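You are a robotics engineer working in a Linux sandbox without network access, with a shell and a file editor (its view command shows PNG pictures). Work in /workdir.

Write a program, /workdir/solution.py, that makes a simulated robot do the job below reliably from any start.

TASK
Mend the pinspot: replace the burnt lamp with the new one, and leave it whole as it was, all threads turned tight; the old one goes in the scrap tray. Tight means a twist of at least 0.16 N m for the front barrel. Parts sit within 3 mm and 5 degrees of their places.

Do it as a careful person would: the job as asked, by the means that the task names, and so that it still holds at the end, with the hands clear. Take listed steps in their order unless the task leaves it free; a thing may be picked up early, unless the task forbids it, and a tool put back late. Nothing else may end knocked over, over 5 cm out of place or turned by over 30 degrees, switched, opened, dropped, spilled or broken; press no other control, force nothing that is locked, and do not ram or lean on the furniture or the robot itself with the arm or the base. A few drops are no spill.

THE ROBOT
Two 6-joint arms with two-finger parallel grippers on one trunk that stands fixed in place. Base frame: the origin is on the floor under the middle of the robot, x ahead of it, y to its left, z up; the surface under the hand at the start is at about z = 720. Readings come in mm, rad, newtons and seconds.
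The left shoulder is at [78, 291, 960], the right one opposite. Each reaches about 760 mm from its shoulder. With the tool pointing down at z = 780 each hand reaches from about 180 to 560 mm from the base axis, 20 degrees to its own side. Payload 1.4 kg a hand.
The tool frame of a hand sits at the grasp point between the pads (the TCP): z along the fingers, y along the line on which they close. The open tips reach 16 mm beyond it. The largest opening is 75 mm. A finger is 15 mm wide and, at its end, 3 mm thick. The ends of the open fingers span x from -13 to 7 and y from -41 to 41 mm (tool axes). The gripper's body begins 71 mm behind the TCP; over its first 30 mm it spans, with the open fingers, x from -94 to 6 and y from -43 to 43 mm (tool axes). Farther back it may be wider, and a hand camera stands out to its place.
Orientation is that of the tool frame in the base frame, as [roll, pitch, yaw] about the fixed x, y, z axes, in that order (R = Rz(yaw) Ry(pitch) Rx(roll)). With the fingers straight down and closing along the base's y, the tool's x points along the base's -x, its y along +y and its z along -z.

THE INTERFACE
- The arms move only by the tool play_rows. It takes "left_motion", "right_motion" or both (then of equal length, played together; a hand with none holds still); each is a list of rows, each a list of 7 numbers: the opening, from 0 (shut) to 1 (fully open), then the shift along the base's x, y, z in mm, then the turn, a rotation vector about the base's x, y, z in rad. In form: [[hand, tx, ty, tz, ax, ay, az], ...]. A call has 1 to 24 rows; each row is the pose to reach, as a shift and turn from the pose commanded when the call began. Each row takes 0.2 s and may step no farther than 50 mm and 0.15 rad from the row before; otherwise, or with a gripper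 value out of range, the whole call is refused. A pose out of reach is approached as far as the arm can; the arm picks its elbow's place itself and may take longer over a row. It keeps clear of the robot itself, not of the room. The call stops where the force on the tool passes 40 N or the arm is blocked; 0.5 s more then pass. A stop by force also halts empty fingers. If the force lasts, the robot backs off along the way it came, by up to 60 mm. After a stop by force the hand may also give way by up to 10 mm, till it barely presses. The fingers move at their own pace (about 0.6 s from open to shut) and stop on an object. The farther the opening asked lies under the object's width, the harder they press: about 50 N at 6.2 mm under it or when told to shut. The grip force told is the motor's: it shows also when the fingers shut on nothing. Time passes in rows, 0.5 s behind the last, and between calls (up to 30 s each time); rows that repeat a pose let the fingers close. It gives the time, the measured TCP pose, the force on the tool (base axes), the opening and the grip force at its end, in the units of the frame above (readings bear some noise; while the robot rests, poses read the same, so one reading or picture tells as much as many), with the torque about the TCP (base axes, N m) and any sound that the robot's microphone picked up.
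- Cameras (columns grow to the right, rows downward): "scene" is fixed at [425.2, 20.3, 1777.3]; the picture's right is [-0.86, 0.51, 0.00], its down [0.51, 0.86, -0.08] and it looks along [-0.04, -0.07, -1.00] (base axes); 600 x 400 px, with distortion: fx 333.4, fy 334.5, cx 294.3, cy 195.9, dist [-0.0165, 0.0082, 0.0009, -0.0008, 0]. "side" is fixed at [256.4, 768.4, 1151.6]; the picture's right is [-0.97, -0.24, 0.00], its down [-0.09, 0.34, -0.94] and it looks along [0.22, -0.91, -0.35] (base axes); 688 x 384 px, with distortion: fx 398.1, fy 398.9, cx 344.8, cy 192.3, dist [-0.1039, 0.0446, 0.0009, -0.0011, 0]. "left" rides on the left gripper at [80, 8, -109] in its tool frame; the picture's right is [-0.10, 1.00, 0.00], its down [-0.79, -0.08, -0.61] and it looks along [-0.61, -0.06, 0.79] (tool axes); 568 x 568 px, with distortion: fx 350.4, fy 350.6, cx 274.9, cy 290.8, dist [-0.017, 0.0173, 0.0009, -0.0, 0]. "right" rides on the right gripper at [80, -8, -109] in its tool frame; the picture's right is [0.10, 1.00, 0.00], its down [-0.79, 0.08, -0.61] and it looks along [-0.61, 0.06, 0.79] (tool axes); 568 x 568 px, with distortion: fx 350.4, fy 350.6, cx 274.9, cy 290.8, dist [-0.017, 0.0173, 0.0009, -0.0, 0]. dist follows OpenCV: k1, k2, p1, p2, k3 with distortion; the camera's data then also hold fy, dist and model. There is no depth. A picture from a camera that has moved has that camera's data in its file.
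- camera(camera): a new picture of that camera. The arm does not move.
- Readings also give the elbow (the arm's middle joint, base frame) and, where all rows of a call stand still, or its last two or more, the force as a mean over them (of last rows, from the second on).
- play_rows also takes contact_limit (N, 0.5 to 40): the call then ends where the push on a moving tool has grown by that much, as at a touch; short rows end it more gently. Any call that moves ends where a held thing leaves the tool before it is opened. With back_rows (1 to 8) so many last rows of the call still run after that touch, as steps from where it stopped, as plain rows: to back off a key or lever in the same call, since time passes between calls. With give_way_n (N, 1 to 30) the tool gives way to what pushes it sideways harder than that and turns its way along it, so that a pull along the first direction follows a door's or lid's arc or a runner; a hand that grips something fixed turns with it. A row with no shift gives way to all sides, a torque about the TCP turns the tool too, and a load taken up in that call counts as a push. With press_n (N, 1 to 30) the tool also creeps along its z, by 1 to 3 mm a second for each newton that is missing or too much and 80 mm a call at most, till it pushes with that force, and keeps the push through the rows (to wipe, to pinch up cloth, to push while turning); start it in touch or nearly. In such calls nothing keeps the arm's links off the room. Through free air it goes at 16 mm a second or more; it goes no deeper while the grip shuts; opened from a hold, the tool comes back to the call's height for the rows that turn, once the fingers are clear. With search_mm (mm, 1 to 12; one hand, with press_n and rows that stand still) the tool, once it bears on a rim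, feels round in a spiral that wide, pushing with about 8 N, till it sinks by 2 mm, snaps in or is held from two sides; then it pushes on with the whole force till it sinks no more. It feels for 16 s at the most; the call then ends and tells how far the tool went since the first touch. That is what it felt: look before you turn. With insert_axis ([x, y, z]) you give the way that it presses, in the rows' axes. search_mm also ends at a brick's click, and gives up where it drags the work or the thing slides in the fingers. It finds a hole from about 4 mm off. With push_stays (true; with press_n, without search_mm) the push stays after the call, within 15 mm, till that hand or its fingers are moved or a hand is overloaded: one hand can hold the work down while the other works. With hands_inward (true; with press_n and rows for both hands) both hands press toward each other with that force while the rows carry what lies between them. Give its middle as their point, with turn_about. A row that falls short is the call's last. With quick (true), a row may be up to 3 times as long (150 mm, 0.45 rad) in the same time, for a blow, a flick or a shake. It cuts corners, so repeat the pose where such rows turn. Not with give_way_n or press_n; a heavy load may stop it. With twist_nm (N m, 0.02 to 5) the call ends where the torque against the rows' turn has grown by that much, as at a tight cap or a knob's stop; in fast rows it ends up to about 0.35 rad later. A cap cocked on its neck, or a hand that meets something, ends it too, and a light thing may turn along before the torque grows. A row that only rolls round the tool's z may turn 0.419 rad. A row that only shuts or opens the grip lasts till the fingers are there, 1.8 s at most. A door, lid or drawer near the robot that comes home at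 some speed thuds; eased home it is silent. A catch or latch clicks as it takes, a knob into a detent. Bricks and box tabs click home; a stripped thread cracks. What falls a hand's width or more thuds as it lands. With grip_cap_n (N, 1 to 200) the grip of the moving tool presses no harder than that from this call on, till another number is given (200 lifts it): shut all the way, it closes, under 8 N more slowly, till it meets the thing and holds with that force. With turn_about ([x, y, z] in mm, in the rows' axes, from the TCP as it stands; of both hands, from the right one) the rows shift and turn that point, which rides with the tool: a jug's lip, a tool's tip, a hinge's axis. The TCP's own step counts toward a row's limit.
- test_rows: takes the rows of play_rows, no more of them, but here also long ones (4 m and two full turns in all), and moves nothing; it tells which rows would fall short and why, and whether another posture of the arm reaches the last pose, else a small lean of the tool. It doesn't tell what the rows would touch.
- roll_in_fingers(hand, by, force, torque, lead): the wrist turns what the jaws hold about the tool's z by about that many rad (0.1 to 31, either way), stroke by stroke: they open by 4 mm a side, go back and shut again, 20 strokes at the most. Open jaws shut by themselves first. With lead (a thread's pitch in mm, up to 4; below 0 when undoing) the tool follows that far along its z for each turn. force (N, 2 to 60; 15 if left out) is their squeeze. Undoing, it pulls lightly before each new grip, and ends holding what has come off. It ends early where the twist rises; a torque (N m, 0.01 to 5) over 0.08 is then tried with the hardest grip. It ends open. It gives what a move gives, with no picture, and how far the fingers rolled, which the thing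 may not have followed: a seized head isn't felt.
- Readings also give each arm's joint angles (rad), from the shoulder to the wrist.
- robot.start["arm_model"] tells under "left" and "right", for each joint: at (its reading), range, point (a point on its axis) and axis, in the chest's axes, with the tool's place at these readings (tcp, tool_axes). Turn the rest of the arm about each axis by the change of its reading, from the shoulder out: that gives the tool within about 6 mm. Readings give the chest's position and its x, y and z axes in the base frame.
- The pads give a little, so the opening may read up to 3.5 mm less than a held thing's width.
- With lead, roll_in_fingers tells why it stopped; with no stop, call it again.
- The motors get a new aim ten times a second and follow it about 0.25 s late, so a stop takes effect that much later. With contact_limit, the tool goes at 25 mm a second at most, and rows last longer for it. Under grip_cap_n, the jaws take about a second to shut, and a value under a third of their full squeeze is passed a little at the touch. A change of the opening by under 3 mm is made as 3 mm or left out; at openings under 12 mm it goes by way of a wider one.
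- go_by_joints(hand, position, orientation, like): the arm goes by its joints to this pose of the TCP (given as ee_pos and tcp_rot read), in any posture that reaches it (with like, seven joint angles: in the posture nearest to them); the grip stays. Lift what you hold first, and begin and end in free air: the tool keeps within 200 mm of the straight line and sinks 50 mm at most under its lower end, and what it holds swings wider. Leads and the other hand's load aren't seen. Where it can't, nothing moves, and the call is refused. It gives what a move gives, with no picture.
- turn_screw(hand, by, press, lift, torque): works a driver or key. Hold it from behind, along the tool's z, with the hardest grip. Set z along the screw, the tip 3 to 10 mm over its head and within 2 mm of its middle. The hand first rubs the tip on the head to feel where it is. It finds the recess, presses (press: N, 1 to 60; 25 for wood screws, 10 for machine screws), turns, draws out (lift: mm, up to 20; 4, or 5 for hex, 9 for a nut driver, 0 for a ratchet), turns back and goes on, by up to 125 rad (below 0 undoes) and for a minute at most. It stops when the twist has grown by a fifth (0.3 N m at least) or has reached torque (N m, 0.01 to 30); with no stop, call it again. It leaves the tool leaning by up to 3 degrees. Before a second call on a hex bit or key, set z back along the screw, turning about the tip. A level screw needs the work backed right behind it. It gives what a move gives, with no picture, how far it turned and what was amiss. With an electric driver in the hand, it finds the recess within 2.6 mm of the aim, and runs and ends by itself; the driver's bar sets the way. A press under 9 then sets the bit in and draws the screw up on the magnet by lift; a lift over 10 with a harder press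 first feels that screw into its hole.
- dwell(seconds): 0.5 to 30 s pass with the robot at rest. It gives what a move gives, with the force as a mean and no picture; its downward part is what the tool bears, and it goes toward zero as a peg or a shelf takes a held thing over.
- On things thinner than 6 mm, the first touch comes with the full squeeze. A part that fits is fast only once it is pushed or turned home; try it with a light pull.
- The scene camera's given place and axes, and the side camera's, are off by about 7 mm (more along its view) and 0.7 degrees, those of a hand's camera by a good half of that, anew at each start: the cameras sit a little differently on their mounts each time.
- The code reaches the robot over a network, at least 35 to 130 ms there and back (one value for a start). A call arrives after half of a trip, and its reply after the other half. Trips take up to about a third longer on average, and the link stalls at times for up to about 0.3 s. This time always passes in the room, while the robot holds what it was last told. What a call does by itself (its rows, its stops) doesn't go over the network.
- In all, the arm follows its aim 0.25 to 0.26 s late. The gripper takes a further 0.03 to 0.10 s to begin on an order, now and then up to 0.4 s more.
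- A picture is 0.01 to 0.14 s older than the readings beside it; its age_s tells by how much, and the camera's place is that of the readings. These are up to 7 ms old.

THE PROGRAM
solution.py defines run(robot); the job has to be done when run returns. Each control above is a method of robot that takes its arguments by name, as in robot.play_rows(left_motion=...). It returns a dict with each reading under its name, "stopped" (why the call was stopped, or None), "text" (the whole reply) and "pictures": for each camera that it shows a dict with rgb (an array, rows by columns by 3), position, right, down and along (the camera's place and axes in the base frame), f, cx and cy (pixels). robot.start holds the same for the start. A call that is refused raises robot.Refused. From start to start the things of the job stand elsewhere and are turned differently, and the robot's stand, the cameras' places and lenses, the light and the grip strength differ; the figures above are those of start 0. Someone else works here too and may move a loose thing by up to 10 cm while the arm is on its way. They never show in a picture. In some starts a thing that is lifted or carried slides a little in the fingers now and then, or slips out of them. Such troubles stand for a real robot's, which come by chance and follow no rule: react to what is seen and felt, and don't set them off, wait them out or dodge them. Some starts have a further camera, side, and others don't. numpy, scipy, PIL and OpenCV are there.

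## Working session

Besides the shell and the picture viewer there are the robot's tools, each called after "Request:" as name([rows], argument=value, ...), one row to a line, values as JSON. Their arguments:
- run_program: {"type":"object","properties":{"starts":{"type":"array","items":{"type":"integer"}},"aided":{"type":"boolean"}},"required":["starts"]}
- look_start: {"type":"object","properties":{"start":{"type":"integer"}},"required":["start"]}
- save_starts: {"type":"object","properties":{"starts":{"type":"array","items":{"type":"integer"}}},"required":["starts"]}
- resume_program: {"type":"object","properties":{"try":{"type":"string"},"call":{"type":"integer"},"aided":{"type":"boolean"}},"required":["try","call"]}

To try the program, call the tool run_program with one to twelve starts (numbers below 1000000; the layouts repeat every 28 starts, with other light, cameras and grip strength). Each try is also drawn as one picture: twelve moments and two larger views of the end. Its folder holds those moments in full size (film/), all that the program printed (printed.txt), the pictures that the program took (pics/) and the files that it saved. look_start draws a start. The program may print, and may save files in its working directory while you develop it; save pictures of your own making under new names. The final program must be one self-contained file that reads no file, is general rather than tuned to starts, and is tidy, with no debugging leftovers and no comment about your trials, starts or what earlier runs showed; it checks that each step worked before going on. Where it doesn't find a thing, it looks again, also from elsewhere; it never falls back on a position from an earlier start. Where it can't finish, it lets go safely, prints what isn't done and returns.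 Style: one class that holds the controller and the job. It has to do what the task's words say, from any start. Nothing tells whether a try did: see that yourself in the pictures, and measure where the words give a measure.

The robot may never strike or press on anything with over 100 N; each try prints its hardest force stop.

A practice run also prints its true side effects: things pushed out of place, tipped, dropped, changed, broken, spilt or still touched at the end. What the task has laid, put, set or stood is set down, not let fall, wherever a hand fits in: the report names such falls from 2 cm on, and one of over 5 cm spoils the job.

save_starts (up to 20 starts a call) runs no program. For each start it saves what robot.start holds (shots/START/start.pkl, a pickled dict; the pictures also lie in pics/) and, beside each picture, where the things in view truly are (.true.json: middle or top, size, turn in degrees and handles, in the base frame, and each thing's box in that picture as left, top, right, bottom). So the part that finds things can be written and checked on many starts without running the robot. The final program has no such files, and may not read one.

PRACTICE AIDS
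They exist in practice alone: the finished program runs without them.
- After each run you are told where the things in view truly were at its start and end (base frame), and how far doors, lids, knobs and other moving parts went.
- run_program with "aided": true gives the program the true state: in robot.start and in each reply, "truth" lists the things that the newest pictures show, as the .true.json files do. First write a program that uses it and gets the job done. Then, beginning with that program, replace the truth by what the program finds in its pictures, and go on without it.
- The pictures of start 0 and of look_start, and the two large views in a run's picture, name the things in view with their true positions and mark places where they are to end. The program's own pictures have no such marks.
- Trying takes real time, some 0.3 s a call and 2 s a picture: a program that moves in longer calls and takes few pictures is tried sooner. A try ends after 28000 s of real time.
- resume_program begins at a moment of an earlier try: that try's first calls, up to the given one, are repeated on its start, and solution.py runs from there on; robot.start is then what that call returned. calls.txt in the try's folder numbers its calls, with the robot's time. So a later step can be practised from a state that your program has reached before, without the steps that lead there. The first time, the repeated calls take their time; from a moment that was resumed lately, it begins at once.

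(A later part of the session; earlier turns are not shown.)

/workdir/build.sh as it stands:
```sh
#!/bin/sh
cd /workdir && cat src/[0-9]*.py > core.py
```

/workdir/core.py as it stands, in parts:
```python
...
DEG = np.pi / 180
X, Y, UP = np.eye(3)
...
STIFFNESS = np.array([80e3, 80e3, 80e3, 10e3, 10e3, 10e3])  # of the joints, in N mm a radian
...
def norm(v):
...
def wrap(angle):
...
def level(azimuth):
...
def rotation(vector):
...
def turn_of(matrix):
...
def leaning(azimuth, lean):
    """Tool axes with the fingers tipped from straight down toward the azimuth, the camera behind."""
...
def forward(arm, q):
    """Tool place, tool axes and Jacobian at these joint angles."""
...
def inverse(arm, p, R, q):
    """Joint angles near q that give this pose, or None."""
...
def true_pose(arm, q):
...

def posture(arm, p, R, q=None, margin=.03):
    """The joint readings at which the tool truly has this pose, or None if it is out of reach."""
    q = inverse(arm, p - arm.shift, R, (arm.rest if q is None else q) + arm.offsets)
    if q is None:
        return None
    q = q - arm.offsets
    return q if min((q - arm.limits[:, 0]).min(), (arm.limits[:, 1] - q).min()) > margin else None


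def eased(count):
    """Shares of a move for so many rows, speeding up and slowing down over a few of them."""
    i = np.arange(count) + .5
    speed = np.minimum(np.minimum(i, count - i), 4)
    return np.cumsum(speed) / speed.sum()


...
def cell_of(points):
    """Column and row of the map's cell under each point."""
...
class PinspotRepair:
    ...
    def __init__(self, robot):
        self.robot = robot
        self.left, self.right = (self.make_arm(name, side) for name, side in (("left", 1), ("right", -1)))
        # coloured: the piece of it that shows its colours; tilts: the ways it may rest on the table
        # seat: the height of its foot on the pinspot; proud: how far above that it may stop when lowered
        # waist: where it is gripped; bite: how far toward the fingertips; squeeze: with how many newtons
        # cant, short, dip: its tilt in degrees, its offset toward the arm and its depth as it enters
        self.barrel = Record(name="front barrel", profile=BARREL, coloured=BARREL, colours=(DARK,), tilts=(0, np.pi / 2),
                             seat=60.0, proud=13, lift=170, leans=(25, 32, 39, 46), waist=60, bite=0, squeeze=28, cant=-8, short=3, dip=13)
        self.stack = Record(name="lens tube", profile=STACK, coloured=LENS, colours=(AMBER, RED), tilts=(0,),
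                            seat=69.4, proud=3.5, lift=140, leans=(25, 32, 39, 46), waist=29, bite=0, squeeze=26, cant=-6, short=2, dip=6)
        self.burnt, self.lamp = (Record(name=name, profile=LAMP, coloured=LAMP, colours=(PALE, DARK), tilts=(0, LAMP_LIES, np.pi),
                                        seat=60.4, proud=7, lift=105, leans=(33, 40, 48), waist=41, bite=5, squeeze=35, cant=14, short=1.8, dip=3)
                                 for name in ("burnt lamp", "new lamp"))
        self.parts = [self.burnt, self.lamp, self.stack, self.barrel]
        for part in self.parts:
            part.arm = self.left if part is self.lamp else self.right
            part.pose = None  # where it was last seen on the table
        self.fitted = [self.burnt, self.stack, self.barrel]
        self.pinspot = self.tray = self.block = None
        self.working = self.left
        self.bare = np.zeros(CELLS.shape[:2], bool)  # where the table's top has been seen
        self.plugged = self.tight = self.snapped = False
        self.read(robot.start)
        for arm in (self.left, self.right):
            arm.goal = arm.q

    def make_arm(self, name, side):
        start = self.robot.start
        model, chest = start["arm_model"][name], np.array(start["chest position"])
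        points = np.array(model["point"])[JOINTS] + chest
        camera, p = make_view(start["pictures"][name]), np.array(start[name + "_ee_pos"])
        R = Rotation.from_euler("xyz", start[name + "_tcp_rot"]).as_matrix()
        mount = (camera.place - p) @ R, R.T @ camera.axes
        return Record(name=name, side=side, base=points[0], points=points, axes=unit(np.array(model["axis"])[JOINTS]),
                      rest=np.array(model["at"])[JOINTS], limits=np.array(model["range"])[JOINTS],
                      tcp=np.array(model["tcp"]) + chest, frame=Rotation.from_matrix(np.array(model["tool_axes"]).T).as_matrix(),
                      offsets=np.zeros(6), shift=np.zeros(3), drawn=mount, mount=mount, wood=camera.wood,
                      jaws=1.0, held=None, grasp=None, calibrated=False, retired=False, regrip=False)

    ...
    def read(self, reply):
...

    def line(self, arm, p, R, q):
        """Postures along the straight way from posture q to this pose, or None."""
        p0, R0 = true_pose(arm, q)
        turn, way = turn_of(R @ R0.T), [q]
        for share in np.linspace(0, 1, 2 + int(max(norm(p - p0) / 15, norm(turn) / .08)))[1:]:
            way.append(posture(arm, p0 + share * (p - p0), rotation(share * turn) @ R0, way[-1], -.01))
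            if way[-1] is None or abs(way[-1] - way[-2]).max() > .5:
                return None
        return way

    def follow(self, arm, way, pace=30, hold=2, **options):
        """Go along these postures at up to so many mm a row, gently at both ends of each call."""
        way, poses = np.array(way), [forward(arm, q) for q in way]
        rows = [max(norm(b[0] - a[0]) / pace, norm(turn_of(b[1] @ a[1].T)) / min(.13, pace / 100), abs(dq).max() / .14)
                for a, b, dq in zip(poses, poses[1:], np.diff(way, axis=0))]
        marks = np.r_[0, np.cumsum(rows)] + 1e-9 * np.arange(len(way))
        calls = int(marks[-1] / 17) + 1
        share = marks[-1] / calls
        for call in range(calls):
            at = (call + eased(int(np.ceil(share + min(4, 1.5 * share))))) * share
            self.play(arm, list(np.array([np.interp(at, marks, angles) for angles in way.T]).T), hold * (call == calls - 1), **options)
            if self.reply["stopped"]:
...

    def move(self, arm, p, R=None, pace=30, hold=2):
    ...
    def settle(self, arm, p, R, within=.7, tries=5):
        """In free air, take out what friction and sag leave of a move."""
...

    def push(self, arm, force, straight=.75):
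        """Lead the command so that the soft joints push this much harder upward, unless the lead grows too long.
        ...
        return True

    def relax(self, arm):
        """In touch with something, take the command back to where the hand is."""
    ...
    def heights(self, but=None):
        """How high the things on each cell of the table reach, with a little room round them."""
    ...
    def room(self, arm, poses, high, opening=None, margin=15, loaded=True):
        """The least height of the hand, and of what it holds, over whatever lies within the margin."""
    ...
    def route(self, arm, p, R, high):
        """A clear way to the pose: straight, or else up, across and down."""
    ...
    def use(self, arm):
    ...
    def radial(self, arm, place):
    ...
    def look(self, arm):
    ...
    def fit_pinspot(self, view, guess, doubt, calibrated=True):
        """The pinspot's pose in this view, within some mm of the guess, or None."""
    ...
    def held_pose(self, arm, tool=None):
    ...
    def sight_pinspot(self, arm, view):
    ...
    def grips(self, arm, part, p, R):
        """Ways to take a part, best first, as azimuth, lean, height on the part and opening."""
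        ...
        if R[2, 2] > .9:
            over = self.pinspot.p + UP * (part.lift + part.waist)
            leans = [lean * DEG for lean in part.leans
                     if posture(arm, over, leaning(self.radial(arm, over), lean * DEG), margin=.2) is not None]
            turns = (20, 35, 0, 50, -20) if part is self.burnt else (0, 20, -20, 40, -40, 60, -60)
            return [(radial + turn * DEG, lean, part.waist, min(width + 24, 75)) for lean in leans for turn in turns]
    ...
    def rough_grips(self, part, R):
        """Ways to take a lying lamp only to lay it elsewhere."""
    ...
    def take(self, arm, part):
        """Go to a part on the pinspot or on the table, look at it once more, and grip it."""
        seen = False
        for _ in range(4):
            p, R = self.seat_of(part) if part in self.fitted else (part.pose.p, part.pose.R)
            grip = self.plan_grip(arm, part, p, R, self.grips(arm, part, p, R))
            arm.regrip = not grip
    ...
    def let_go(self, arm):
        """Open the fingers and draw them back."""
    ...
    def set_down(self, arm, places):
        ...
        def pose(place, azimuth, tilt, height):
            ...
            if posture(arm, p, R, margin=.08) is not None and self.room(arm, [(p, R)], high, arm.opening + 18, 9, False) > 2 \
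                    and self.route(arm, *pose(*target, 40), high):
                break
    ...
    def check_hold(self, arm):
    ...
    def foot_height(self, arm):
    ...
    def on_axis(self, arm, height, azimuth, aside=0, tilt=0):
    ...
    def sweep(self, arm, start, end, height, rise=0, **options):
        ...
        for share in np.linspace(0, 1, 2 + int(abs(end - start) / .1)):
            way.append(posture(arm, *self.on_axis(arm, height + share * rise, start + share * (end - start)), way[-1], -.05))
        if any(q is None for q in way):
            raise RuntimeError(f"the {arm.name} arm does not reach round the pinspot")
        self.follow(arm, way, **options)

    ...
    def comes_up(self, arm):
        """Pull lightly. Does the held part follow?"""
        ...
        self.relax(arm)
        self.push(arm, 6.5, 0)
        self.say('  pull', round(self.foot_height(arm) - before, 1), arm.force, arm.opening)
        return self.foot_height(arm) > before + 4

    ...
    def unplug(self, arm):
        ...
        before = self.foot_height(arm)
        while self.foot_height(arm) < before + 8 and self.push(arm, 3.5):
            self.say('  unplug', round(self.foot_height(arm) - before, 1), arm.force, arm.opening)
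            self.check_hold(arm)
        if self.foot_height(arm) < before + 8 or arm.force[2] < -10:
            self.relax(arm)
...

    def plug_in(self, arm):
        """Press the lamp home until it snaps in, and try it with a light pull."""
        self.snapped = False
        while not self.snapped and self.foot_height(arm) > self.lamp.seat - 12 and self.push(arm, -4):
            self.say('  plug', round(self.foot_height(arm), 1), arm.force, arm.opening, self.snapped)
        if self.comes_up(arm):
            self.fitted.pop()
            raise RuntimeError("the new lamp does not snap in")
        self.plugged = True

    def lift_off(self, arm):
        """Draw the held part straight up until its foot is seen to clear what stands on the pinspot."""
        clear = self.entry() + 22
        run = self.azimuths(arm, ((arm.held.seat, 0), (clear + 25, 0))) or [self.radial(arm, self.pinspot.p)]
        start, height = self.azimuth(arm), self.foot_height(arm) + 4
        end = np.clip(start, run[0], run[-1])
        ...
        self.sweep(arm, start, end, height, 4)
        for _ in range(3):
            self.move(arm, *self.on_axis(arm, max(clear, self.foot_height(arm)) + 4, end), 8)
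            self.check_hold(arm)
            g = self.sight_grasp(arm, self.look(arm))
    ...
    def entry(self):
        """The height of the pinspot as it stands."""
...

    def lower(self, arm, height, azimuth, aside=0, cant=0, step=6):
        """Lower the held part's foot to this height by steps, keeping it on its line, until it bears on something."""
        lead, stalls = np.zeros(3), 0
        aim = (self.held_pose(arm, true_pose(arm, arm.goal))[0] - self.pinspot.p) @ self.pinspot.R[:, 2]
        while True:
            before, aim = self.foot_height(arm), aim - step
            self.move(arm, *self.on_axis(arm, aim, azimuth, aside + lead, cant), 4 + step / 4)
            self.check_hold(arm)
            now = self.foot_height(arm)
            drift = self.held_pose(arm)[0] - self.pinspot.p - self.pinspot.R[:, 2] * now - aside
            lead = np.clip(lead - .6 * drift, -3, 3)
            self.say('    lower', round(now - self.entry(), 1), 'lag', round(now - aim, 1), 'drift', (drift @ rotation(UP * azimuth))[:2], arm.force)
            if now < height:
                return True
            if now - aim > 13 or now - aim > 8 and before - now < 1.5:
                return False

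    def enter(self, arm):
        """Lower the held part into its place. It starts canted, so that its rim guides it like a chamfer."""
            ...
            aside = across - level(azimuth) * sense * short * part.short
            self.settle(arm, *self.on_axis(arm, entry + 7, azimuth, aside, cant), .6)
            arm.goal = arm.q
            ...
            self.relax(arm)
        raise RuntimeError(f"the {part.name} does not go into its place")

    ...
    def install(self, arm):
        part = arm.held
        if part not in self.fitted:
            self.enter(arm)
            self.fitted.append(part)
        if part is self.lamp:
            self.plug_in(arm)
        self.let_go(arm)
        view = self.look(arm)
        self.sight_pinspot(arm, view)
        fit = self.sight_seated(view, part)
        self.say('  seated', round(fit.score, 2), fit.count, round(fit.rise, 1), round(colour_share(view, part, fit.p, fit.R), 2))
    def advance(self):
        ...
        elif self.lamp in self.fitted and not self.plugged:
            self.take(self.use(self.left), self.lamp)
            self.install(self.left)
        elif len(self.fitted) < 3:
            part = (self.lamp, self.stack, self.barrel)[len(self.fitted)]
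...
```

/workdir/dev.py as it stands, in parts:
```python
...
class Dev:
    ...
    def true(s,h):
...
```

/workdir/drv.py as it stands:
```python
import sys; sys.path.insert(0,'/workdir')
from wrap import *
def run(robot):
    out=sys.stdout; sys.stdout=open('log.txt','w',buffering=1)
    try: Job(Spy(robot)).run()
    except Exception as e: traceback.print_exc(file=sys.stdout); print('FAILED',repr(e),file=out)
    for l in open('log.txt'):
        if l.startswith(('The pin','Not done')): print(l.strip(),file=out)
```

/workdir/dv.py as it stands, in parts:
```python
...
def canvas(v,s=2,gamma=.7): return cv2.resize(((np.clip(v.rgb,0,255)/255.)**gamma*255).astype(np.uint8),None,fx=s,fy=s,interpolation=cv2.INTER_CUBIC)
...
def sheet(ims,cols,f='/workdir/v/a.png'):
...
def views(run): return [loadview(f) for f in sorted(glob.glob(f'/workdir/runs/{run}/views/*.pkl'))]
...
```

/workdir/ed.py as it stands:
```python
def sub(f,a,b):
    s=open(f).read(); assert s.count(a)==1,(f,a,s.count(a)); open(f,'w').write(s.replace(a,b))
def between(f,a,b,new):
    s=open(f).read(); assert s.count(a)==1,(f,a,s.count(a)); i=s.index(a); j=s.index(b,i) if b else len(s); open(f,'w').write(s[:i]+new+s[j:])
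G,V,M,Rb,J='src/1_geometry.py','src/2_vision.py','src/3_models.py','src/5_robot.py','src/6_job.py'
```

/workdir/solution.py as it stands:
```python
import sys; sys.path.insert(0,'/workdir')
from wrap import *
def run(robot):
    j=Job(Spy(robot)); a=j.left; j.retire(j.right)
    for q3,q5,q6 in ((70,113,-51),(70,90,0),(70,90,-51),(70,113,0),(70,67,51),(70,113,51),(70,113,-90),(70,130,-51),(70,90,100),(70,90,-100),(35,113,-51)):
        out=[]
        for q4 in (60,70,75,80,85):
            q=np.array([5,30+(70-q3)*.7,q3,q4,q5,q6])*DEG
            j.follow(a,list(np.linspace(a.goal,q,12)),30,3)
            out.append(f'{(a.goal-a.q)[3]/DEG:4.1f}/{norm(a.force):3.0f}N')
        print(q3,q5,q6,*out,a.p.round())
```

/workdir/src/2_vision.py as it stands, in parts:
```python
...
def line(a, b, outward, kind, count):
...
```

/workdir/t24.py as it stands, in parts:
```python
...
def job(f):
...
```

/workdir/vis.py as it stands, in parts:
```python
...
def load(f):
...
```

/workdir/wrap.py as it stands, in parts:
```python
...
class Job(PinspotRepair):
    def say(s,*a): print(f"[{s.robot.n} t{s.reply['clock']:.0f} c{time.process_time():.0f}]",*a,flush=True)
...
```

```bash
cd /workdir; rm -rf src_ctx4; cp -r src src_ctx4; cat > e1.py <<'E'
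from ed import *
between(G,'def posture(','def eased(','''def leeway(arm, q):
    """How far a posture keeps from the joints' limits, from a straight elbow, and from a wrist bent hard at long reach."""
    return np.r_[q - arm.limits[:, 0], arm.limits[:, 1] - q, q[2] - .42, 1.1 + .35 * q[2] - q[3]]


def posture(arm, p, R, q=None, margin=.04):
    """The joint readings at which the tool truly has this pose, or None if it is out of reach."""
    q = inverse(arm, p - arm.shift, R, (arm.rest if q is None else q) + arm.offsets)
    return None if q is None or leeway(arm, q - arm.offsets).min() < margin else q - arm.offsets


def nearest(arm, p, R, q):
    """The posture for this pose; if there is none, one that gives up some of the turn to keep the place."""
    def misfit(q):
        place, axes = true_pose(arm, q)
        return np.r_[place - p, 40 * turn_of(axes @ R.T), 1000 * np.minimum(leeway(arm, q), 0)]
    exact = posture(arm, p, R, q, 0)
    return least_squares(misfit, q, max_nfev=12).x if exact is None else exact


''')
between(Rb,'    def line(self','    def follow(','''    def line(self, arm, p, R, q):
        """Postures along the straight way from posture q to this pose, or None."""
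        p0, R0 = true_pose(arm, q)
        turn, way = turn_of(R @ R0.T), [q]
        for share in np.linspace(0, 1, 2 + int(max(norm(p - p0) / 15, norm(turn) / .08)))[1:]:
            way.append(nearest(arm, p0 + share * (p - p0), rotation(share * turn) @ R0, way[-1]))
            if abs(way[-1] - way[-2]).max() > .5 or norm(turn_of(true_pose(arm, way[-1])[1] @ R0.T @ rotation(-share * turn))) > .45:
                return None
        return way

''')
between(Rb,'    def push(','    def relax(','''    def push(self, arm, force):
        """Lead the command so that the soft joints push upward with this force. A push partly to the side
        needs a shorter lead. Returns False if the lead would still be too long."""
        J = forward(arm, arm.q)[2][:3]
        give = J.T / STIFFNESS[:, None]
        straight = np.linalg.solve(J @ give, UP)
        for share in np.linspace(0, 1, 21):
            wanted = force * (UP + share * (straight / straight[2] - UP))
            if norm(true_pose(arm, arm.q + give @ wanted)[0] - arm.p) < 90 and norm(wanted) < 33:
                self.follow(arm, [arm.goal, arm.q + give @ wanted], 8, 3)
                return True
        return False

    def rock(self, arm):
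        """Rock the hand round by a few degrees about its grasp point, so that a part that has caught on an edge comes free."""
        p, R = true_pose(arm, arm.goal)
        cone = [nearest(arm, p, rotation(level(angle) * (2 + angle / 6) * DEG) @ R, arm.goal) for angle in np.arange(17) * np.pi / 4]
        self.follow(arm, [arm.goal, *cone, arm.goal], 5)

''')
sub(J,'''            way.append(posture(arm, *self.on_axis(arm, height + share * rise, start + share * (end - start)), way[-1], -.05))
        if any(q is None for q in way):
            raise RuntimeError(f"the {arm.name} arm does not reach round the pinspot")
''','''            way.append(nearest(arm, *self.on_axis(arm, height + share * rise, start + share * (end - start)), way[-1]))
''')
sub(J,'''            over = self.pinspot.p + UP * (part.lift + part.waist)
            leans = [lean * DEG for lean in part.leans
                     if posture(arm, over, leaning(self.radial(arm, over), lean * DEG), margin=.2) is not None]
''','''            pressing = part is self.lamp and part in self.fitted  # a steep hand is the stiffest
            over = self.pinspot.p + UP * (part.waist + (part.seat if pressing else part.lift))
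            leans = [lean * DEG for lean in ((10, 16, 22, 28, 34) if pressing else part.leans)
                     if posture(arm, over, leaning(self.radial(arm, over), lean * DEG), margin=.15) is not None]
''')
sub(J,'self.push(arm, 6.5, 0)','self.push(arm, 6.5)')
sub(J,'return self.foot_height(arm) > before + 4','return self.foot_height(arm) > before + 6')
sub(J,'''        for _ in range(4):
            self.push(arm, -4, .4)
''','''        for force in (3, 6, 9, 11):
            self.push(arm, -force)
''')
between(J,'        while self.foot_height(arm) < before + 8 and self.push','        if self.foot_height(arm) < before + 8 or','''        for force in np.arange(4, 30, 2.5):
            if self.foot_height(arm) > before + 8 or not self.push(arm, force):
                break
            self.say('  unplug', force, round(self.foot_height(arm) - before, 1), arm.force, arm.opening)
            self.check_hold(arm)
''')
between(J,'    def plug_in(','    def lift_off(','''    def plug_in(self, arm):
        """Press the lamp home until it snaps in. If that is not heard, try it with a light pull."""
        self.take(arm, self.lamp)
        for force in np.arange(6, 30, 2.5):
            if self.snapped or not self.push(arm, -force):
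                break
            self.say('  plug', force, round(self.foot_height(arm), 1), arm.force, arm.opening, self.snapped)
        if not self.snapped and self.comes_up(arm):
            self.lamp.arm = arm
            self.fitted.pop()
            raise RuntimeError("the new lamp does not snap in")
        self.plugged = True
        self.let_go(arm)

''')
sub(J,'''        for _ in range(3):
            self.move(arm, *self.on_axis(arm, max(clear''','''        for _ in range(3):
            arm.goal = arm.q
            self.move(arm, *self.on_axis(arm, max(clear''')
between(J,'    def lower(','    def enter(','''    def lower(self, arm, height, azimuth, aside=0, cant=0, step=6):
        """Lower the held part's foot to this height by steps, keeping it on its line, until it bears on something."""
        aim = (self.held_pose(arm, true_pose(arm, arm.goal))[0] - self.pinspot.p) @ self.pinspot.R[:, 2]
        now, drift, waits = self.foot_height(arm), np.zeros(3), 0
        while now > height:
            waiting = 0 < now - self.entry() < 8 and norm(drift) > 1 and waits < 3
            before, aim, waits = now, aim - (1 if waiting else step), waits + waiting
            self.move(arm, *self.on_axis(arm, aim, azimuth, aside + arm.lead, cant), 4 + step / 4)
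            self.check_hold(arm)
            now = self.foot_height(arm)
            drift = self.held_pose(arm)[0] - self.pinspot.p - self.pinspot.R[:, 2] * now - aside
            arm.lead = np.clip(arm.lead - .6 * drift, -5, 5)
            self.say('    lower', round(now - self.entry(), 1), 'lag', round(now - aim, 1), 'drift', (drift @ rotation(UP * azimuth))[:2], arm.force)
            if before - now < 1.5 and (now - aim > 20 or arm.force[2] > 2 and now < self.entry() + 3):
                return False
        return True

''')
between(J,'            self.settle(arm, *self.on_axis(arm, entry + 7','        raise RuntimeError(f"the {part.name} does not go into','''            self.settle(arm, *self.on_axis(arm, entry + 15, azimuth, aside, cant), 1.5, 3)
            arm.goal, arm.lead = arm.q, np.zeros(3)
            if self.lower(arm, entry - part.dip, azimuth, aside, cant, 5):
                self.lower(arm, entry - part.dip - 5, azimuth, across, cant / 2)
                if self.lower(arm, part.seat + part.proud + 12, azimuth, step=10):
                    self.lower(arm, part.seat - 3, azimuth)
                if self.foot_height(arm) > part.seat + part.proud - 2:
                    self.rock(arm)
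                    self.lower(arm, part.seat - 3, azimuth, step=4)
                if self.foot_height(arm) < part.seat + part.proud:
                    return
            self.relax(arm)
''')
sub(J,'''        if part not in self.fitted:
            self.enter(arm)
            self.fitted.append(part)
        if part is self.lamp:
            self.plug_in(arm)
        self.let_go(arm)
        view = self.look(arm)
        self.sight_pinspot(arm, view)
''','''        self.snapped = False
        self.enter(arm)
        self.fitted.append(part)
        self.let_go(arm)
        view = self.look(arm)
        self.pinspot = self.fit_pinspot(view, self.pinspot, 4) or self.pinspot
''')
sub(J,'''            self.take(self.use(self.left), self.lamp)
            self.install(self.left)
''','''            self.plug_in(self.use(self.left if self.pinspot.p[1] > 0 else self.right))
''')
sub(J,'''                    and self.route(arm, *pose(*target, 40), high):''','''                    and posture(arm, p - R[:, 2] * 35 + UP * 25, R, margin=0) is not None and self.route(arm, *pose(*target, 40), high):''')
sub(G,'jaws=1.0, held=None, grasp=None,','jaws=1.0, held=None, grasp=None, lead=np.zeros(3),') if 'jaws=1.0, held=None, grasp=None,' in open(G).read() else sub(Rb,'jaws=1.0, held=None, grasp=None,','jaws=1.0, held=None, grasp=None, lead=np.zeros(3),')
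E
python3 e1.py; ./build.sh; cat > t37.py <<'E'
from t24 import *
import json
j=F
L=set()
for s in range(28):
    T=json.load(open(f'shots/{s}/pics/000_scene.true.json')); T=T if isinstance(T,list) else T.get('things',T)
    d={t['name']:t for t in T if 'centre' in t}
    print(s,[(n[:7],*np.array(d[n]['centre'][:2],int).tolist(),int(d[n]['yaw'])) for n in('pinspot body','new lamp','scrap tray') if n in d]); 
    if 'pinspot body' in d: L.add(tuple(d['pinspot body']['centre'][:2]))
stations = ((0, 20, 110, 190), (45, 12, 100, 180), (50, 32, 85, 135), (0, 48, 90, 125), (-50, 32, 85, 135),
                    (-45, 12, 100, 180), (0, 28, 15, 200), (25, 35, 110, 160), (-25, 35, 110, 160))
for xy in sorted(L):
    c=np.r_[xy,720]
    print(xy,[''.join('.x'[posture(a,c-level(az:=j.radial(a,c)+t*DEG)*b+UP*h,leaning(az,l*DEG)) is not None] for t,l,b,h in stations) for a in(j.left,j.right)])
E
python3 t37.py
```

```text
0 [('pinspot', 405, 30, -90), ('new lam', 422, 278, -62), ('scrap t', 408, -300, -52)]
1 [('pinspot', 455, -20, -90), ('new lam', 438, 264, 97), ('scrap t', 390, -321, -61)]
2 [('pinspot', 455, -20, -90), ('new lam', 523, 154, 116), ('scrap t', 459, -298, -62)]
3 [('pinspot', 455, -20, -90), ('new lam', 574, 183, -162), ('scrap t', 347, -197, -93)]
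4 [('pinspot', 355, 30, -90), ('new lam', 411, 350, 86), ('scrap t', 283, -200, -95)]
5 [('pinspot', 505, 30, -90), ('new lam', 447, 225, 120), ('scrap t', 445, -190, -113)]
6 [('pinspot', 505, -70, -90), ('new lam', 396, 46, -113), ('scrap t', 452, -355, -91)]
7 [('pinspot', 505, 30, -90), ('new lam', 495, 205, -145), ('scrap t', 400, -177, -86)]
8 [('pinspot', 455, 30, -90), ('new lam', 618, 90, -52), ('scrap t', 460, -256, -82)]
9 [('pinspot', 355, 30, -90), ('new lam', 497, 179, -151), ('scrap t', 326, -274, -113)]
10 [('pinspot', 405, 30, -90), ('new lam', 535, 275, -20), ('scrap t', 477, -284, -80)]
11 [('pinspot', 505, -70, -90), ('new lam', 455, 43, -106), ('scrap t', 441, -392, -61)]
12 [('pinspot', 505, 30, -90), ('new lam', 619, 159, -23), ('scrap t', 525, -307, -82)]
13 [('pinspot', 505, -70, -90), ('new lam', 377, 82, -5), ('scrap t', 450, -357, -88)]
14 [('pinspot', 405, 30, -90), ('new lam', 407, 350, 129), ('scrap t', 347, -256, -100)]
15 [('pinspot', 505, 30, -90), ('new lam', 525, 167, 132), ('scrap t', 471, -205, -105)]
16 [('pinspot', 455, -20, -90), ('new lam', 509, 201, 162), ('scrap t', 500, -230, -123)]
17 [('pinspot', 505, 30, -90), ('new lam', 584, 153, -142), ('scrap t', 506, -167, -105)]
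18 [('pinspot', 505, 30, -90), ('new lam', 458, 191, -177), ('scrap t', 481, -217, -99)]
19 [('pinspot', 505, -120, -90), ('new lam', 439, 115, -162), ('scrap t', 448, -441, -113)]
20 [('pinspot', 455, 80, -90), ('new lam', 492, 310, 117), ('scrap t', 397, -220, -98)]
21 [('pinspot', 505, 30, -90), ('new lam', 406, 195, -162), ('scrap t', 467, -158, -114)]
22 [('pinspot', 455, 30, -90), ('new lam', 303, 311, -118), ('scrap t', 517, -248, -85)]
23 [('pinspot', 505, 30, -90), ('new lam', 363, 112, 174), ('scrap t', 459, -229, -129)]
24 [('pinspot', 405, 80, -90), ('new lam', 411, 362, -139), ('scrap t', 453, -183, -83)]
25 [('pinspot', 405, 130, -90), ('new lam', 508, 222, 129), ('scrap t', 307, -166, -77)]
26 [('pinspot', 455, 30, -90), ('new lam', 409, 187, -151), ('scrap t', 437, -250, -93)]
27 [('pinspot', 505, 30, -90), ('new lam', 397, 363, -167)]
(355.0, 30.0) ['xxxxxxxxx', 'xxxxxxxxx']
(405.0, 30.0) ['xxxxxxxxx', 'xxxxxxxxx']
(405.0, 80.0) ['xxxxxxxxx', 'xxxxxxxxx']
(405.0, 130.0) ['xxxxxxxxx', 'xxxxxxxxx']
(455.0, -20.0) ['xxxxxxxxx', 'xxxxxxxxx']
(455.0, 30.0) ['xxxxxxxxx', 'xxxxxxxxx']
(455.0, 80.0) ['xxxxxxxxx', 'xxxxxxxxx']
(505.0, -120.0) ['x.xxx..xx', 'xxxxxxxxx']
(505.0, -70.0) ['x.xxx.xxx', 'xxxxxxxxx']
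(505.0, 30.0) ['xxxxxxxxx', 'xxxxxxxxx']
```

```bash
cd /workdir; cp drv.py solution.py; python3 -c "import core"
```

```text
(no output)
```

Request:
run_program(starts=[16,19,2,3,5,6,8,11,12,18,20,25], aided=true)

```text
start 16: the program ran to its end; ended at 922 s after 466 calls; force stops 0; side effects: none; picture: runs/042_start16/film.png
truly, at the start (base frame, mm): amber filter lens middle [455.0, -20.0, 848.0], turned -90.0 degrees; new lamp middle [509.0, 201.0, 734.0], turned 162.0 degrees; front barrel middle [455.0, -20.0, 826.0], turned -90.0 degrees; scrap tray top [500.0, -230.0, 724.0], turned -123.0 degrees; lamp block middle [422.0, 317.0, 729.0], turned -90.0 degrees; pinspot body middle [455.0, -20.0, 758.0], turned -90.0 degrees; scrap tray middle [500.0, -230.0, 736.0], turned -123.0 degrees
truly, at the end (base frame, mm): lens tube middle [454.0, -20.0, 817.0], turned -92.0 degrees; amber filter lens middle [455.0, -20.0, 848.0], turned -91.0 degrees; new lamp middle [455.0, -20.0, 804.0], turned 164.0 degrees; front barrel middle [455.0, -20.0, 826.0], turned -67.0 degrees; burnt lamp middle [502.0, -251.0, 738.0], turned -18.0 degrees; scrap tray top [500.0, -230.0, 724.0], turned -123.0 degrees; lamp block middle [422.0, 317.0, 729.0], turned -90.0 degrees; scrap tray middle [500.0, -230.0, 736.0], turned -123.0 degrees
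The pinspot is mended.

start 19: the program ran to its end; ended at 967 s after 502 calls; force stops 0; side effects: none; picture: runs/042_start19/film.png
truly, at the start (base frame, mm): amber filter lens middle [505.0, -120.0, 848.0], turned -90.0 degrees; new lamp middle [439.0, 115.0, 734.0], turned -162.0 degrees; front barrel middle [505.0, -120.0, 826.0], turned -90.0 degrees; scrap tray top [448.0, -441.0, 724.0], turned -113.0 degrees; pinspot body middle [505.0, -120.0, 758.0], turned -90.0 degrees; scrap tray middle [448.0, -441.0, 736.0], turned -113.0 degrees
truly, at the end (base frame, mm): lens tube middle [504.0, -119.0, 817.0], turned -87.0 degrees; amber filter lens middle [504.0, -119.0, 848.0], turned -88.0 degrees; new lamp middle [505.0, -120.0, 804.0], turned 92.0 degrees; front barrel middle [505.0, -120.0, 826.0], turned -74.0 degrees; burnt lamp middle [451.0, -443.0, 738.0], turned 150.0 degrees; scrap tray top [448.0, -441.0, 724.0], turned -113.0 degrees; scrap tray middle [448.0, -441.0, 736.0], turned -113.0 degrees; pinspot body middle [505.0, -120.0, 758.0], turned -90.0 degrees
The pinspot is mended.

start 2: the program ran to its end; ended at 906 s after 470 calls; force stops 0; side effects: none; picture: runs/042_start2/film.png
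truly, at the start (base frame, mm): amber filter lens middle [455.0, -20.0, 848.0], turned -90.0 degrees; new lamp middle [523.0, 154.0, 734.0], turned 116.0 degrees; front barrel middle [455.0, -20.0, 826.0], turned -90.0 degrees; scrap tray top [459.0, -298.0, 724.0], turned -62.0 degrees; scrap tray middle [459.0, -298.0, 736.0], turned -62.0 degrees; lamp block middle [383.0, 156.0, 729.0], turned -62.0 degrees; pinspot body middle [455.0, -20.0, 758.0], turned -90.0 degrees
truly, at the end (base frame, mm): lens tube middle [454.0, -20.0, 817.0], turned -88.0 degrees; amber filter lens middle [454.0, -20.0, 848.0], turned -85.0 degrees; new lamp middle [455.0, -20.0, 804.0], turned 133.0 degrees; front barrel middle [455.0, -20.0, 826.0], turned -70.0 degrees; burnt lamp middle [457.0, -277.0, 738.0], turned 177.0 degrees; scrap tray top [459.0, -298.0, 724.0], turned -62.0 degrees; scrap tray middle [459.0, -298.0, 736.0], turned -62.0 degrees; lamp block middle [383.0, 156.0, 729.0], turned -62.0 degrees
The pinspot is mended.

start 3: the program ran to its end; ended at 906 s after 443 calls; force stops 0; side effects: none; picture: runs/042_start3/film.png
truly, at the start (base frame, mm): amber filter lens middle [455.0, -20.0, 848.0], turned -90.0 degrees; new lamp middle [574.0, 183.0, 733.0], turned -162.0 degrees; front barrel middle [455.0, -20.0, 826.0], turned -90.0 degrees; scrap tray top [347.0, -197.0, 724.0], turned -93.0 degrees; scrap tray middle [347.0, -197.0, 736.0], turned -93.0 degrees; pinspot body middle [455.0, -20.0, 758.0], turned -90.0 degrees; lamp block middle [490.0, 154.0, 729.0], turned -90.0 degrees
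truly, at the end (base frame, mm): lens tube middle [455.0, -19.0, 817.0], turned -89.0 degrees; amber filter lens middle [455.0, -19.0, 848.0], turned -90.0 degrees; new lamp middle [455.0, -20.0, 804.0], turned 168.0 degrees; front barrel middle [455.0, -20.0, 826.0], turned -71.0 degrees; burnt lamp middle [350.0, -208.0, 738.0], turned -32.0 degrees; scrap tray top [347.0, -197.0, 724.0], turned -93.0 degrees; scrap tray middle [347.0, -197.0, 736.0], turned -93.0 degrees; lamp block middle [490.0, 154.0, 729.0], turned -90.0 degrees
The pinspot is mended.

start 5: the program ran to its end; ended at 880 s after 416 calls; force stops 0; side effects: none; picture: runs/042_start5/film.png
truly, at the start (base frame, mm): amber filter lens middle [505.0, 30.0, 848.0], turned -90.0 degrees; new lamp middle [447.0, 225.0, 733.0], turned 120.0 degrees; front barrel middle [505.0, 30.0, 826.0], turned -90.0 degrees; scrap tray top [445.0, -190.0, 724.0], turned -113.0 degrees; scrap tray middle [445.0, -190.0, 736.0], turned -113.0 degrees; pinspot body middle [505.0, 30.0, 758.0], turned -90.0 degrees; lamp block middle [516.0, 350.0, 729.0], turned -121.0 degrees
truly, at the end (base frame, mm): lens tube middle [505.0, 31.0, 817.0], turned -89.0 degrees; amber filter lens middle [504.0, 31.0, 848.0], turned -88.0 degrees; new lamp middle [505.0, 30.0, 804.0], turned 150.0 degrees; front barrel middle [505.0, 30.0, 826.0], turned -139.0 degrees; burnt lamp middle [442.0, -177.0, 738.0], turned 170.0 degrees; scrap tray top [445.0, -190.0, 724.0], turned -113.0 degrees; lamp block middle [516.0, 350.0, 729.0], turned -121.0 degrees; scrap tray middle [445.0, -190.0, 736.0], turned -113.0 degrees
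The pinspot is mended.

start 6: the program ran to its end; ended at 907 s after 458 calls; force stops 0; side effects: none; picture: runs/042_start6/film.png
truly, at the start (base frame, mm): amber filter lens middle [505.0, -70.0, 848.0], turned -90.0 degrees; new lamp middle [396.0, 46.0, 734.0], turned -113.0 degrees; front barrel middle [505.0, -70.0, 826.0], turned -90.0 degrees; scrap tray top [452.0, -355.0, 724.0], turned -91.0 degrees; scrap tray middle [452.0, -355.0, 736.0], turned -91.0 degrees; pinspot body middle [505.0, -70.0, 758.0], turned -90.0 degrees; lamp block middle [477.0, 256.0, 729.0], turned -90.0 degrees
truly, at the end (base frame, mm): lens tube middle [504.0, -70.0, 817.0], turned -86.0 degrees; amber filter lens middle [504.0, -70.0, 848.0], turned -86.0 degrees; new lamp middle [505.0, -70.0, 804.0], turned 113.0 degrees; front barrel middle [505.0, -70.0, 826.0], turned -74.0 degrees; burnt lamp middle [442.0, -349.0, 738.0], turned -175.0 degrees; scrap tray top [452.0, -355.0, 724.0], turned -91.0 degrees; scrap tray middle [452.0, -355.0, 736.0], turned -91.0 degrees; lamp block middle [477.0, 256.0, 729.0], turned -90.0 degrees
The pinspot is mended.

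start 8: the program ran to its end; ended at 511 s after 254 calls; force stops 0; side effects: none; picture: runs/042_start8/film.png
truly, at the start (base frame, mm): amber filter lens middle [455.0, 30.0, 848.0], turned -90.0 degrees; new lamp middle [618.0, 90.0, 734.0], turned -52.0 degrees; front barrel middle [455.0, 30.0, 826.0], turned -90.0 degrees; scrap tray top [460.0, -256.0, 724.0], turned -82.0 degrees; pinspot body middle [455.0, 30.0, 758.0], turned -90.0 degrees; scrap tray middle [460.0, -256.0, 736.0], turned -82.0 degrees; lamp block middle [595.0, 304.0, 729.0], turned -106.0 degrees
truly, at the end (base frame, mm): lens tube middle [443.0, -111.0, 747.0], turned -56.0 degrees; amber filter lens middle [442.0, -110.0, 778.0], turned -59.0 degrees; new lamp middle [618.0, 90.0, 734.0], turned -52.0 degrees; front barrel middle [344.0, -111.0, 766.0], turned -82.0 degrees; burnt lamp middle [447.0, -255.0, 738.0], turned -166.0 degrees; scrap tray top [460.0, -256.0, 724.0], turned -82.0 degrees; pinspot body middle [455.0, 30.0, 758.0], turned -90.0 degrees; scrap tray middle [460.0, -256.0, 736.0], turned -82.0 degrees; lamp block middle [595.0, 304.0, 729.0], turned -106.0 degrees; pinspot leaflet middle [776.0, 5.0, 853.0], turned -86.0 degrees

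start 11: the program ran to its end; ended at 961 s after 476 calls; force stops 0; side effects: none; picture: runs/042_start11/film.png
truly, at the start (base frame, mm): amber filter lens middle [505.0, -70.0, 848.0], turned -90.0 degrees; new lamp middle [455.0, 43.0, 733.0], turned -106.0 degrees; front barrel middle [505.0, -70.0, 826.0], turned -90.0 degrees; scrap tray top [441.0, -392.0, 724.0], turned -61.0 degrees; pinspot body middle [505.0, -70.0, 758.0], turned -90.0 degrees; scrap tray middle [441.0, -392.0, 736.0], turned -61.0 degrees; lamp block middle [504.0, 214.0, 729.0], turned -99.0 degrees
truly, at the end (base frame, mm): lens tube middle [503.0, -70.0, 817.0], turned -93.0 degrees; amber filter lens middle [503.0, -70.0, 848.0], turned -90.0 degrees; new lamp middle [504.0, -71.0, 804.0], turned 126.0 degrees; front barrel middle [504.0, -71.0, 826.0], turned -72.0 degrees; burnt lamp middle [445.0, -387.0, 738.0], turned 179.0 degrees; scrap tray top [441.0, -392.0, 724.0], turned -61.0 degrees; scrap tray middle [441.0, -392.0, 736.0], turned -61.0 degrees; lamp block middle [504.0, 214.0, 729.0], turned -99.0 degrees
The pinspot is mended.

start 12: the program ran to its end; ended at 932 s after 448 calls; force stops 0; side effects: none; picture: runs/042_start12/film.png
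truly, at the start (base frame, mm): amber filter lens middle [505.0, 30.0, 848.0], turned -90.0 degrees; new lamp middle [619.0, 159.0, 733.0], turned -23.0 degrees; front barrel middle [505.0, 30.0, 826.0], turned -90.0 degrees; scrap tray top [525.0, -307.0, 724.0], turned -82.0 degrees; pinspot body middle [505.0, 30.0, 758.0], turned -90.0 degrees; lamp block middle [513.0, 312.0, 729.0], turned -102.0 degrees; scrap tray middle [525.0, -307.0, 736.0], turned -82.0 degrees
truly, at the end (base frame, mm): lens tube middle [505.0, 30.0, 817.0], turned -94.0 degrees; amber filter lens middle [505.0, 30.0, 848.0], turned -92.0 degrees; new lamp middle [505.0, 30.0, 804.0], turned 122.0 degrees; front barrel middle [505.0, 30.0, 826.0], turned -38.0 degrees; burnt lamp middle [525.0, -306.0, 737.0], turned -58.0 degrees; scrap tray top [525.0, -307.0, 724.0], turned -82.0 degrees; scrap tray middle [525.0, -307.0, 736.0], turned -82.0 degrees; lamp block middle [513.0, 312.0, 729.0], turned -102.0 degrees
The pinspot is mended.

start 18: the program ran to its end; ended at 869 s after 416 calls; force stops 0; side effects: none; picture: runs/042_start18/film.png
truly, at the start (base frame, mm): amber filter lens middle [505.0, 30.0, 848.0], turned -90.0 degrees; new lamp middle [458.0, 191.0, 734.0], turned -177.0 degrees; front barrel middle [505.0, 30.0, 826.0], turned -90.0 degrees; scrap tray top [481.0, -217.0, 724.0], turned -99.0 degrees; pinspot body middle [505.0, 30.0, 758.0], turned -90.0 degrees; scrap tray middle [481.0, -217.0, 736.0], turned -99.0 degrees; lamp block middle [582.0, 352.0, 729.0], turned -119.0 degrees
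truly, at the end (base frame, mm): amber filter lens middle [504.0, 31.0, 848.0], turned -95.0 degrees; new lamp middle [505.0, 30.0, 804.0], turned 118.0 degrees; front barrel middle [505.0, 30.0, 826.0], turned -131.0 degrees; burnt lamp middle [484.0, -226.0, 738.0], turned -41.0 degrees; scrap tray top [481.0, -217.0, 724.0], turned -99.0 degrees; scrap tray middle [481.0, -217.0, 736.0], turned -99.0 degrees; lamp block middle [582.0, 352.0, 729.0], turned -119.0 degrees
The pinspot is mended.

start 20: the program ran to its end; ended at 894 s after 438 calls; force stops 0; side effects: none; picture: runs/042_start20/film.png
truly, at the start (base frame, mm): amber filter lens middle [455.0, 80.0, 848.0], turned -90.0 degrees; new lamp middle [492.0, 310.0, 733.0], turned 117.0 degrees; front barrel middle [455.0, 80.0, 826.0], turned -90.0 degrees; scrap tray top [397.0, -220.0, 724.0], turned -98.0 degrees; pinspot body middle [455.0, 80.0, 758.0], turned -90.0 degrees; scrap tray middle [397.0, -220.0, 736.0], turned -98.0 degrees; lamp block middle [490.0, 412.0, 729.0], turned -87.0 degrees; pinspot leaflet middle [673.0, 157.0, 853.0], turned -95.0 degrees
truly, at the end (base frame, mm): lens tube middle [454.0, 80.0, 817.0], turned -91.0 degrees; amber filter lens middle [454.0, 80.0, 848.0], turned -93.0 degrees; new lamp middle [455.0, 80.0, 804.0], turned 177.0 degrees; front barrel middle [455.0, 80.0, 826.0], turned -31.0 degrees; burnt lamp middle [396.0, -226.0, 738.0], turned -50.0 degrees; scrap tray top [397.0, -220.0, 724.0], turned -98.0 degrees; scrap tray middle [397.0, -220.0, 736.0], turned -98.0 degrees; lamp block middle [490.0, 412.0, 729.0], turned -87.0 degrees; pinspot body middle [455.0, 80.0, 758.0], turned -90.0 degrees
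The pinspot is mended.

start 25: the program ran to its end; ended at 877 s after 443 calls; force stops 0; side effects: none; picture: runs/042_start25/film.png
truly, at the start (base frame, mm): amber filter lens middle [405.0, 130.0, 848.0], turned -90.0 degrees; new lamp middle [508.0, 222.0, 733.0], turned 129.0 degrees; front barrel middle [405.0, 130.0, 826.0], turned -90.0 degrees; scrap tray top [307.0, -166.0, 724.0], turned -77.0 degrees; pinspot body middle [405.0, 130.0, 758.0], turned -90.0 degrees; scrap tray middle [307.0, -166.0, 736.0], turned -77.0 degrees; lamp block middle [412.0, 415.0, 729.0], turned -87.0 degrees
truly, at the end (base frame, mm): lens tube middle [404.0, 131.0, 817.0], turned -88.0 degrees; amber filter lens middle [403.0, 131.0, 848.0], turned -88.0 degrees; new lamp middle [404.0, 130.0, 804.0], turned 126.0 degrees; front barrel middle [404.0, 130.0, 826.0], turned -144.0 degrees; burnt lamp middle [311.0, -171.0, 738.0], turned -94.0 degrees; scrap tray top [308.0, -168.0, 724.0], turned -77.0 degrees; lamp block middle [412.0, 415.0, 729.0], turned -87.0 degrees; scrap tray middle [308.0, -168.0, 736.0], turned -77.0 degrees; pinspot body middle [404.0, 130.0, 758.0], turned -91.0 degrees
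The pinspot is mended.
```

```bash
cd /workdir; for s in 16 19 2 3 5 6 8 11 12 18 20 25; do echo == $s; grep -E "Setback|TRUTH|Not done|Traceback" runs/042_start$s/log.txt | cut -c1-170 | head -12; grep -E "unplug|  plug|pull|seated|hold" runs/042_start$s/log.txt | sed 's/\[[0-9]* t[0-9]* c[0-9]*\] *//' | awk '/^unplug/{u=$0;next} /^plug/{p=$0;next} /^pull/{l=l" "$2;next} /^hold/{h=$0;next} {s=s" | "$0} END{print u " || " p " || pulls" l; print h s}' | cut -c1-220; done
```

```text
== 16
unplug 16.5 67.5 [-0.5 -1.2 -1.3] 33.3 || plug 16.0 55.8 [ 0.4 -0.3 15.6] 33.3 True || pulls 1.6 1.1 1.0 10.2
hold [-32, 34, 13] -60 45 [-1.8 -4.3 -4.4] [-1.8  0.5 11. ] | seated 0.69 53 1.8 0.66 | seated 0.86 126 0.8 0.64 | seated 0.65 83 5.6 0.86
== 19
unplug 16.5 80.2 [-0.3 -0.4  0.5] 33.2 || plug 16.0 55.9 [-2.  -2.4 14.9] 33.2 True || pulls 1.3 1.0 1.2 11.4
hold [-32, 34, 13] -60 45 [ 3.1 -6.9 -3.5] [-0.6  2.1 10. ] | seated 0.64 49 1.9 0.67 | seated 0.66 97 1.7 0.93 | seated 0.75 94 6.7 0.89
== 2
unplug 14.0 72.1 [ 1.   0.1 -1. ] 33.4 || plug 18.5 54.6 [-0.8 -0.1 18.9] 33.1 True || pulls 1.0 1.3 1.2 10.0
hold [-32, 34, 13] -60 45 [-4.4  1.9 -4. ] [-1.  -0.4  9.5] | seated 0.56 43 1.7 0.64 | seated 0.65 95 1.2 0.68 | seated 0.72 92 6.6 0.9
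== 3
unplug 11.5 53.4 [-0.1  0.  -0.1] 33.4 ||  || pulls 1.1 1.2 1.1 8.8
hold [-32, 34, 13] -60 45 [-1.3  0.8 -1. ] [-0.1  1.7 10.7] | seated 0.7 54 0.4 0.65 | seated 0.84 125 0.3 0.65 | seated 0.76 96 6.6 0.88
== 5
unplug 19.0 93.7 [1.7 1.6 1.1] 33.4 || plug 13.5 54.5 [-2.4  2.  13. ] 33.2 True || pulls 0.8 1.5 1.0 14.6
hold [-32, 34, 13] -50 45 [-1.6  2.  -2.2] [-0.1  0.6  9.4] | seated 0.81 59 1.6 0.64 | seated 0.8 117 0.6 0.62 | seated 0.89 94 6.8 0.94
== 6
unplug 14.0 70.2 [2.3 0.4 0.3] 33.1 || plug 18.5 55.4 [ 0.2  0.5 18. ] 33.1 True || pulls 1.2 1.2 1.1 10.8
hold [-32, 34, 13] -60 45 [ 0.2 -1.6 -3.8] [-4.1  3.6 13.2] | seated 0.64 49 1.9 0.66 | seated 0.76 111 0.3 0.91 | seated 0.52 66 7.5 0.91
== 8
Setback: the left hand finds no way to grip the new lamp.
Setback: the left hand finds no way to grip the new lamp.
Setback: the left hand finds no way to grip the new lamp.
Setback: the left hand finds no way to grip the new lamp.
Setback: the left hand finds no way to grip the new lamp.
Setback: the left hand finds no way to grip the new lamp.
unplug 14.0 80.9 [-0.3 -0.1  1.2] 33.1 ||  || pulls 1.3 1.0 1.2 8.8
hold [-32, 34, 13] -60 45 [-1.2 -1.4 -3.9] [-0.9  2.2 12.5]
== 11
unplug 14.0 70.0 [-1.4 -1.  -0.3] 33.1 || plug 11.0 55.7 [ 0.5 -0.8 11.8] 32.9 True || pulls 1.1 1.0 1.1 10.4
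hold [-32, 34, 13] -60 45 [-2.1 -1.  -3. ] [-0.5  1.9 10.5] | seated 0.69 52 1.8 0.66 | seated 0.71 105 0.5 0.91 | seated 0.43 55 3.3 0.88
== 12
unplug 9.0 46.8 [ 0.7 -0.1  0.1] 33.3 || plug 16.0 54.6 [ 0.3  0.  17.3] 33.0 True || pulls 1.7 1.7 1.7 13.9
hold [-32, 34, 13] -50 45 [-4.1  1.3 -2.6] [0.2 0.5 9.3] | seated 0.77 56 1.8 0.62 | seated 0.64 94 0.4 0.73 | seated 0.58 56 1.2 0.95
== 18
unplug 11.5 67.6 [-1.   0.  -0.4] 33.2 || plug 16.0 56.1 [ 0.8 -1.3 15.7] 33.2 True || pulls 1.7 1.3 1.8 12.7
hold [-32, 34, 13] -50 45 [ 0.1  1.2 -2.1] [-3.2  1.7 11.4] | seated 0.62 48 1.8 0.66 | seated 0.54 79 0.0 0.81 | seated 0.56 67 8.7 0.94
== 20
unplug 14.0 79.3 [0.  0.8 0.5] 32.8 || plug 16.0 56.4 [-1.8  2.2 17.2] 32.8 True || pulls 1.6 1.5 1.7 11.1
hold [-32, 34, 13] -50 45 [ 5.7 -2.1 -1.9] [-1.7  0.3 11.3] | seated 0.81 62 1.7 0.7 | seated 0.71 105 0.5 0.87 | seated 0.68 85 6.4 0.95
== 25
unplug 11.5 66.7 [ 0.5 -0.1 -1. ] 33.4 ||  || pulls 1.2 1.9 11.4
hold [-32, 34, 13] -40 45 [-5.8  0.6 -4.5] [-1.5  1.4 12.4] | seated 0.77 58 0.5 0.65 | seated 0.52 77 0.4 0.92 | seated 0.71 90 7.0 0.93
```

```bash
cd /workdir; ls runs/042_start8/*.pkl; cat > t38.py <<'E'
from t24 import *
import sys,glob
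f=sorted(glob.glob('runs/042_start8/state_*.pkl'),key=lambda f:int(f.split('_')[-1][:-4]))[-1]
j=job(f); a=j.left; part=j.lamp; p,R=part.pose.p,part.pose.R; print(f,p,R[:,2],j.pinspot.p)
high=j.heights(part)
for azimuth,lean,height,opening in j.grips(a,part,p,R)+j.rough_grips(part,R):
    axes, waist = leaning(azimuth, lean), p + R[:, 2] * height
    place = waist - axes @ [-2, 0, part.bite]
    place = place + UP * max(0, 3 - j.room(a, [(place, axes)], 0 * high, opening))
    poses = [(place - axes[:, 2] * back, axes) for back in (0, 15, 30, 60)]
    qs=[posture(a,*pose,margin=-9) for pose in (poses[0], poses[-1], (place + UP * 30, axes))]
    print(round(wrap.core.wrap(azimuth)/DEG),round(lean/DEG),height,opening,[None if q is None else (round(leeway(a,q).min(),2),int(leeway(a,q).argmin())) for q in qs],round(j.room(a,poses,high,opening,3),1))
im=cv2.applyColorMap(np.uint8(np.clip(np.sqrt(high)*15,0,255)),cv2.COLORMAP_JET)[...,::-1].copy(); im[j.bare&(high==0)]=(200,170,120)
cv2.circle(im,tuple(np.int32(cell_of(p))),3,(255,255,255),-1)
v=[v for v in views('042_start8') if v.d['arm']=='left']; v=[x for x in v if int(x.name)<50][-1]
sheet([cv2.resize(im[::-1,::-1],None,fx=1.5,fy=1.5),cv2.resize(canvas(v,1),(390,390))[::-1,::-1]],2)
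E
python3 t38.py | sed 's/np.float64//g'
```

```text
runs/042_start8/state_171.pkl
runs/042_start8/state_179.pkl
runs/042_start8/state_189.pkl
runs/042_start8/state_197.pkl
runs/042_start8/state_201.pkl
runs/042_start8/state_227.pkl
runs/042_start8/state_239.pkl
runs/042_start8/state_39.pkl
runs/042_start8/state_47.pkl
runs/042_start8/state_78.pkl
runs/042_start8/state_239.pkl [592.3  69.6 727. ] [0.5 0.8 0.3] [438.7  31.7 719.8]
55 -28 41 52.1 [None, None, None] -102.2
55 -22 41 52.1 [None, None, None] -90.2
55 -16 41 52.1 [None, None, None] -78.4
55 -28 41 45.1 [None, None, None] -102.2
55 -22 41 45.1 [None, None, None] -90.2
55 -16 41 45.1 [None, None, None] -78.4
55 0 41 52 [None, None, None] -31.8
-125 0 41 52 [None, None, None] 6.3
55 15 41 52 [None, None, None] 4.8
-125 15 41 52 [None, None, None] -26.7
55 -15 41 52 [None, None, None] -76.5
-125 -15 41 52 [None, None, None] 5.9
55 30 41 52 [None, None, None] 4.1
-125 30 41 52 [None, None, None] -74.3
55 0 10 34 [None, None, None] 0.9
-125 0 10 34 [None, None, None] 3.0
55 15 10 34 [None, None, None] 3.0
-125 15 10 34 [None, None, None] -10.4
55 -15 10 34 [None, None, None] -43.4
-125 -15 10 34 [None, None, None] 3.0
55 30 10 34 [None, None, None] 3.0
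-125 30 10 34 [None, None, None] -51.4
55 0 41 45 [None, None, None] -31.8
-125 0 41 45 [None, None, None] 6.3
55 15 41 45 [None, None, None] 4.8
-125 15 41 45 [None, None, None] -26.7
55 -15 41 45 [None, None, None] -76.5
-125 -15 41 45 [None, None, None] 5.9
55 30 41 45 [None, None, None] 4.1
-125 30 41 45 [None, None, None] -74.3
55 0 10 27 [None, None, None] 0.9
-125 0 10 27 [None, None, None] 3.0
55 15 10 27 [None, None, None] 3.0
-125 15 10 27 [None, None, None] -10.4
55 -15 10 27 [None, None, None] -43.4
-125 -15 10 27 [None, None, None] 3.0
55 30 10 27 [None, None, None] 3.0
-125 30 10 27 [None, None, None] -51.4
```

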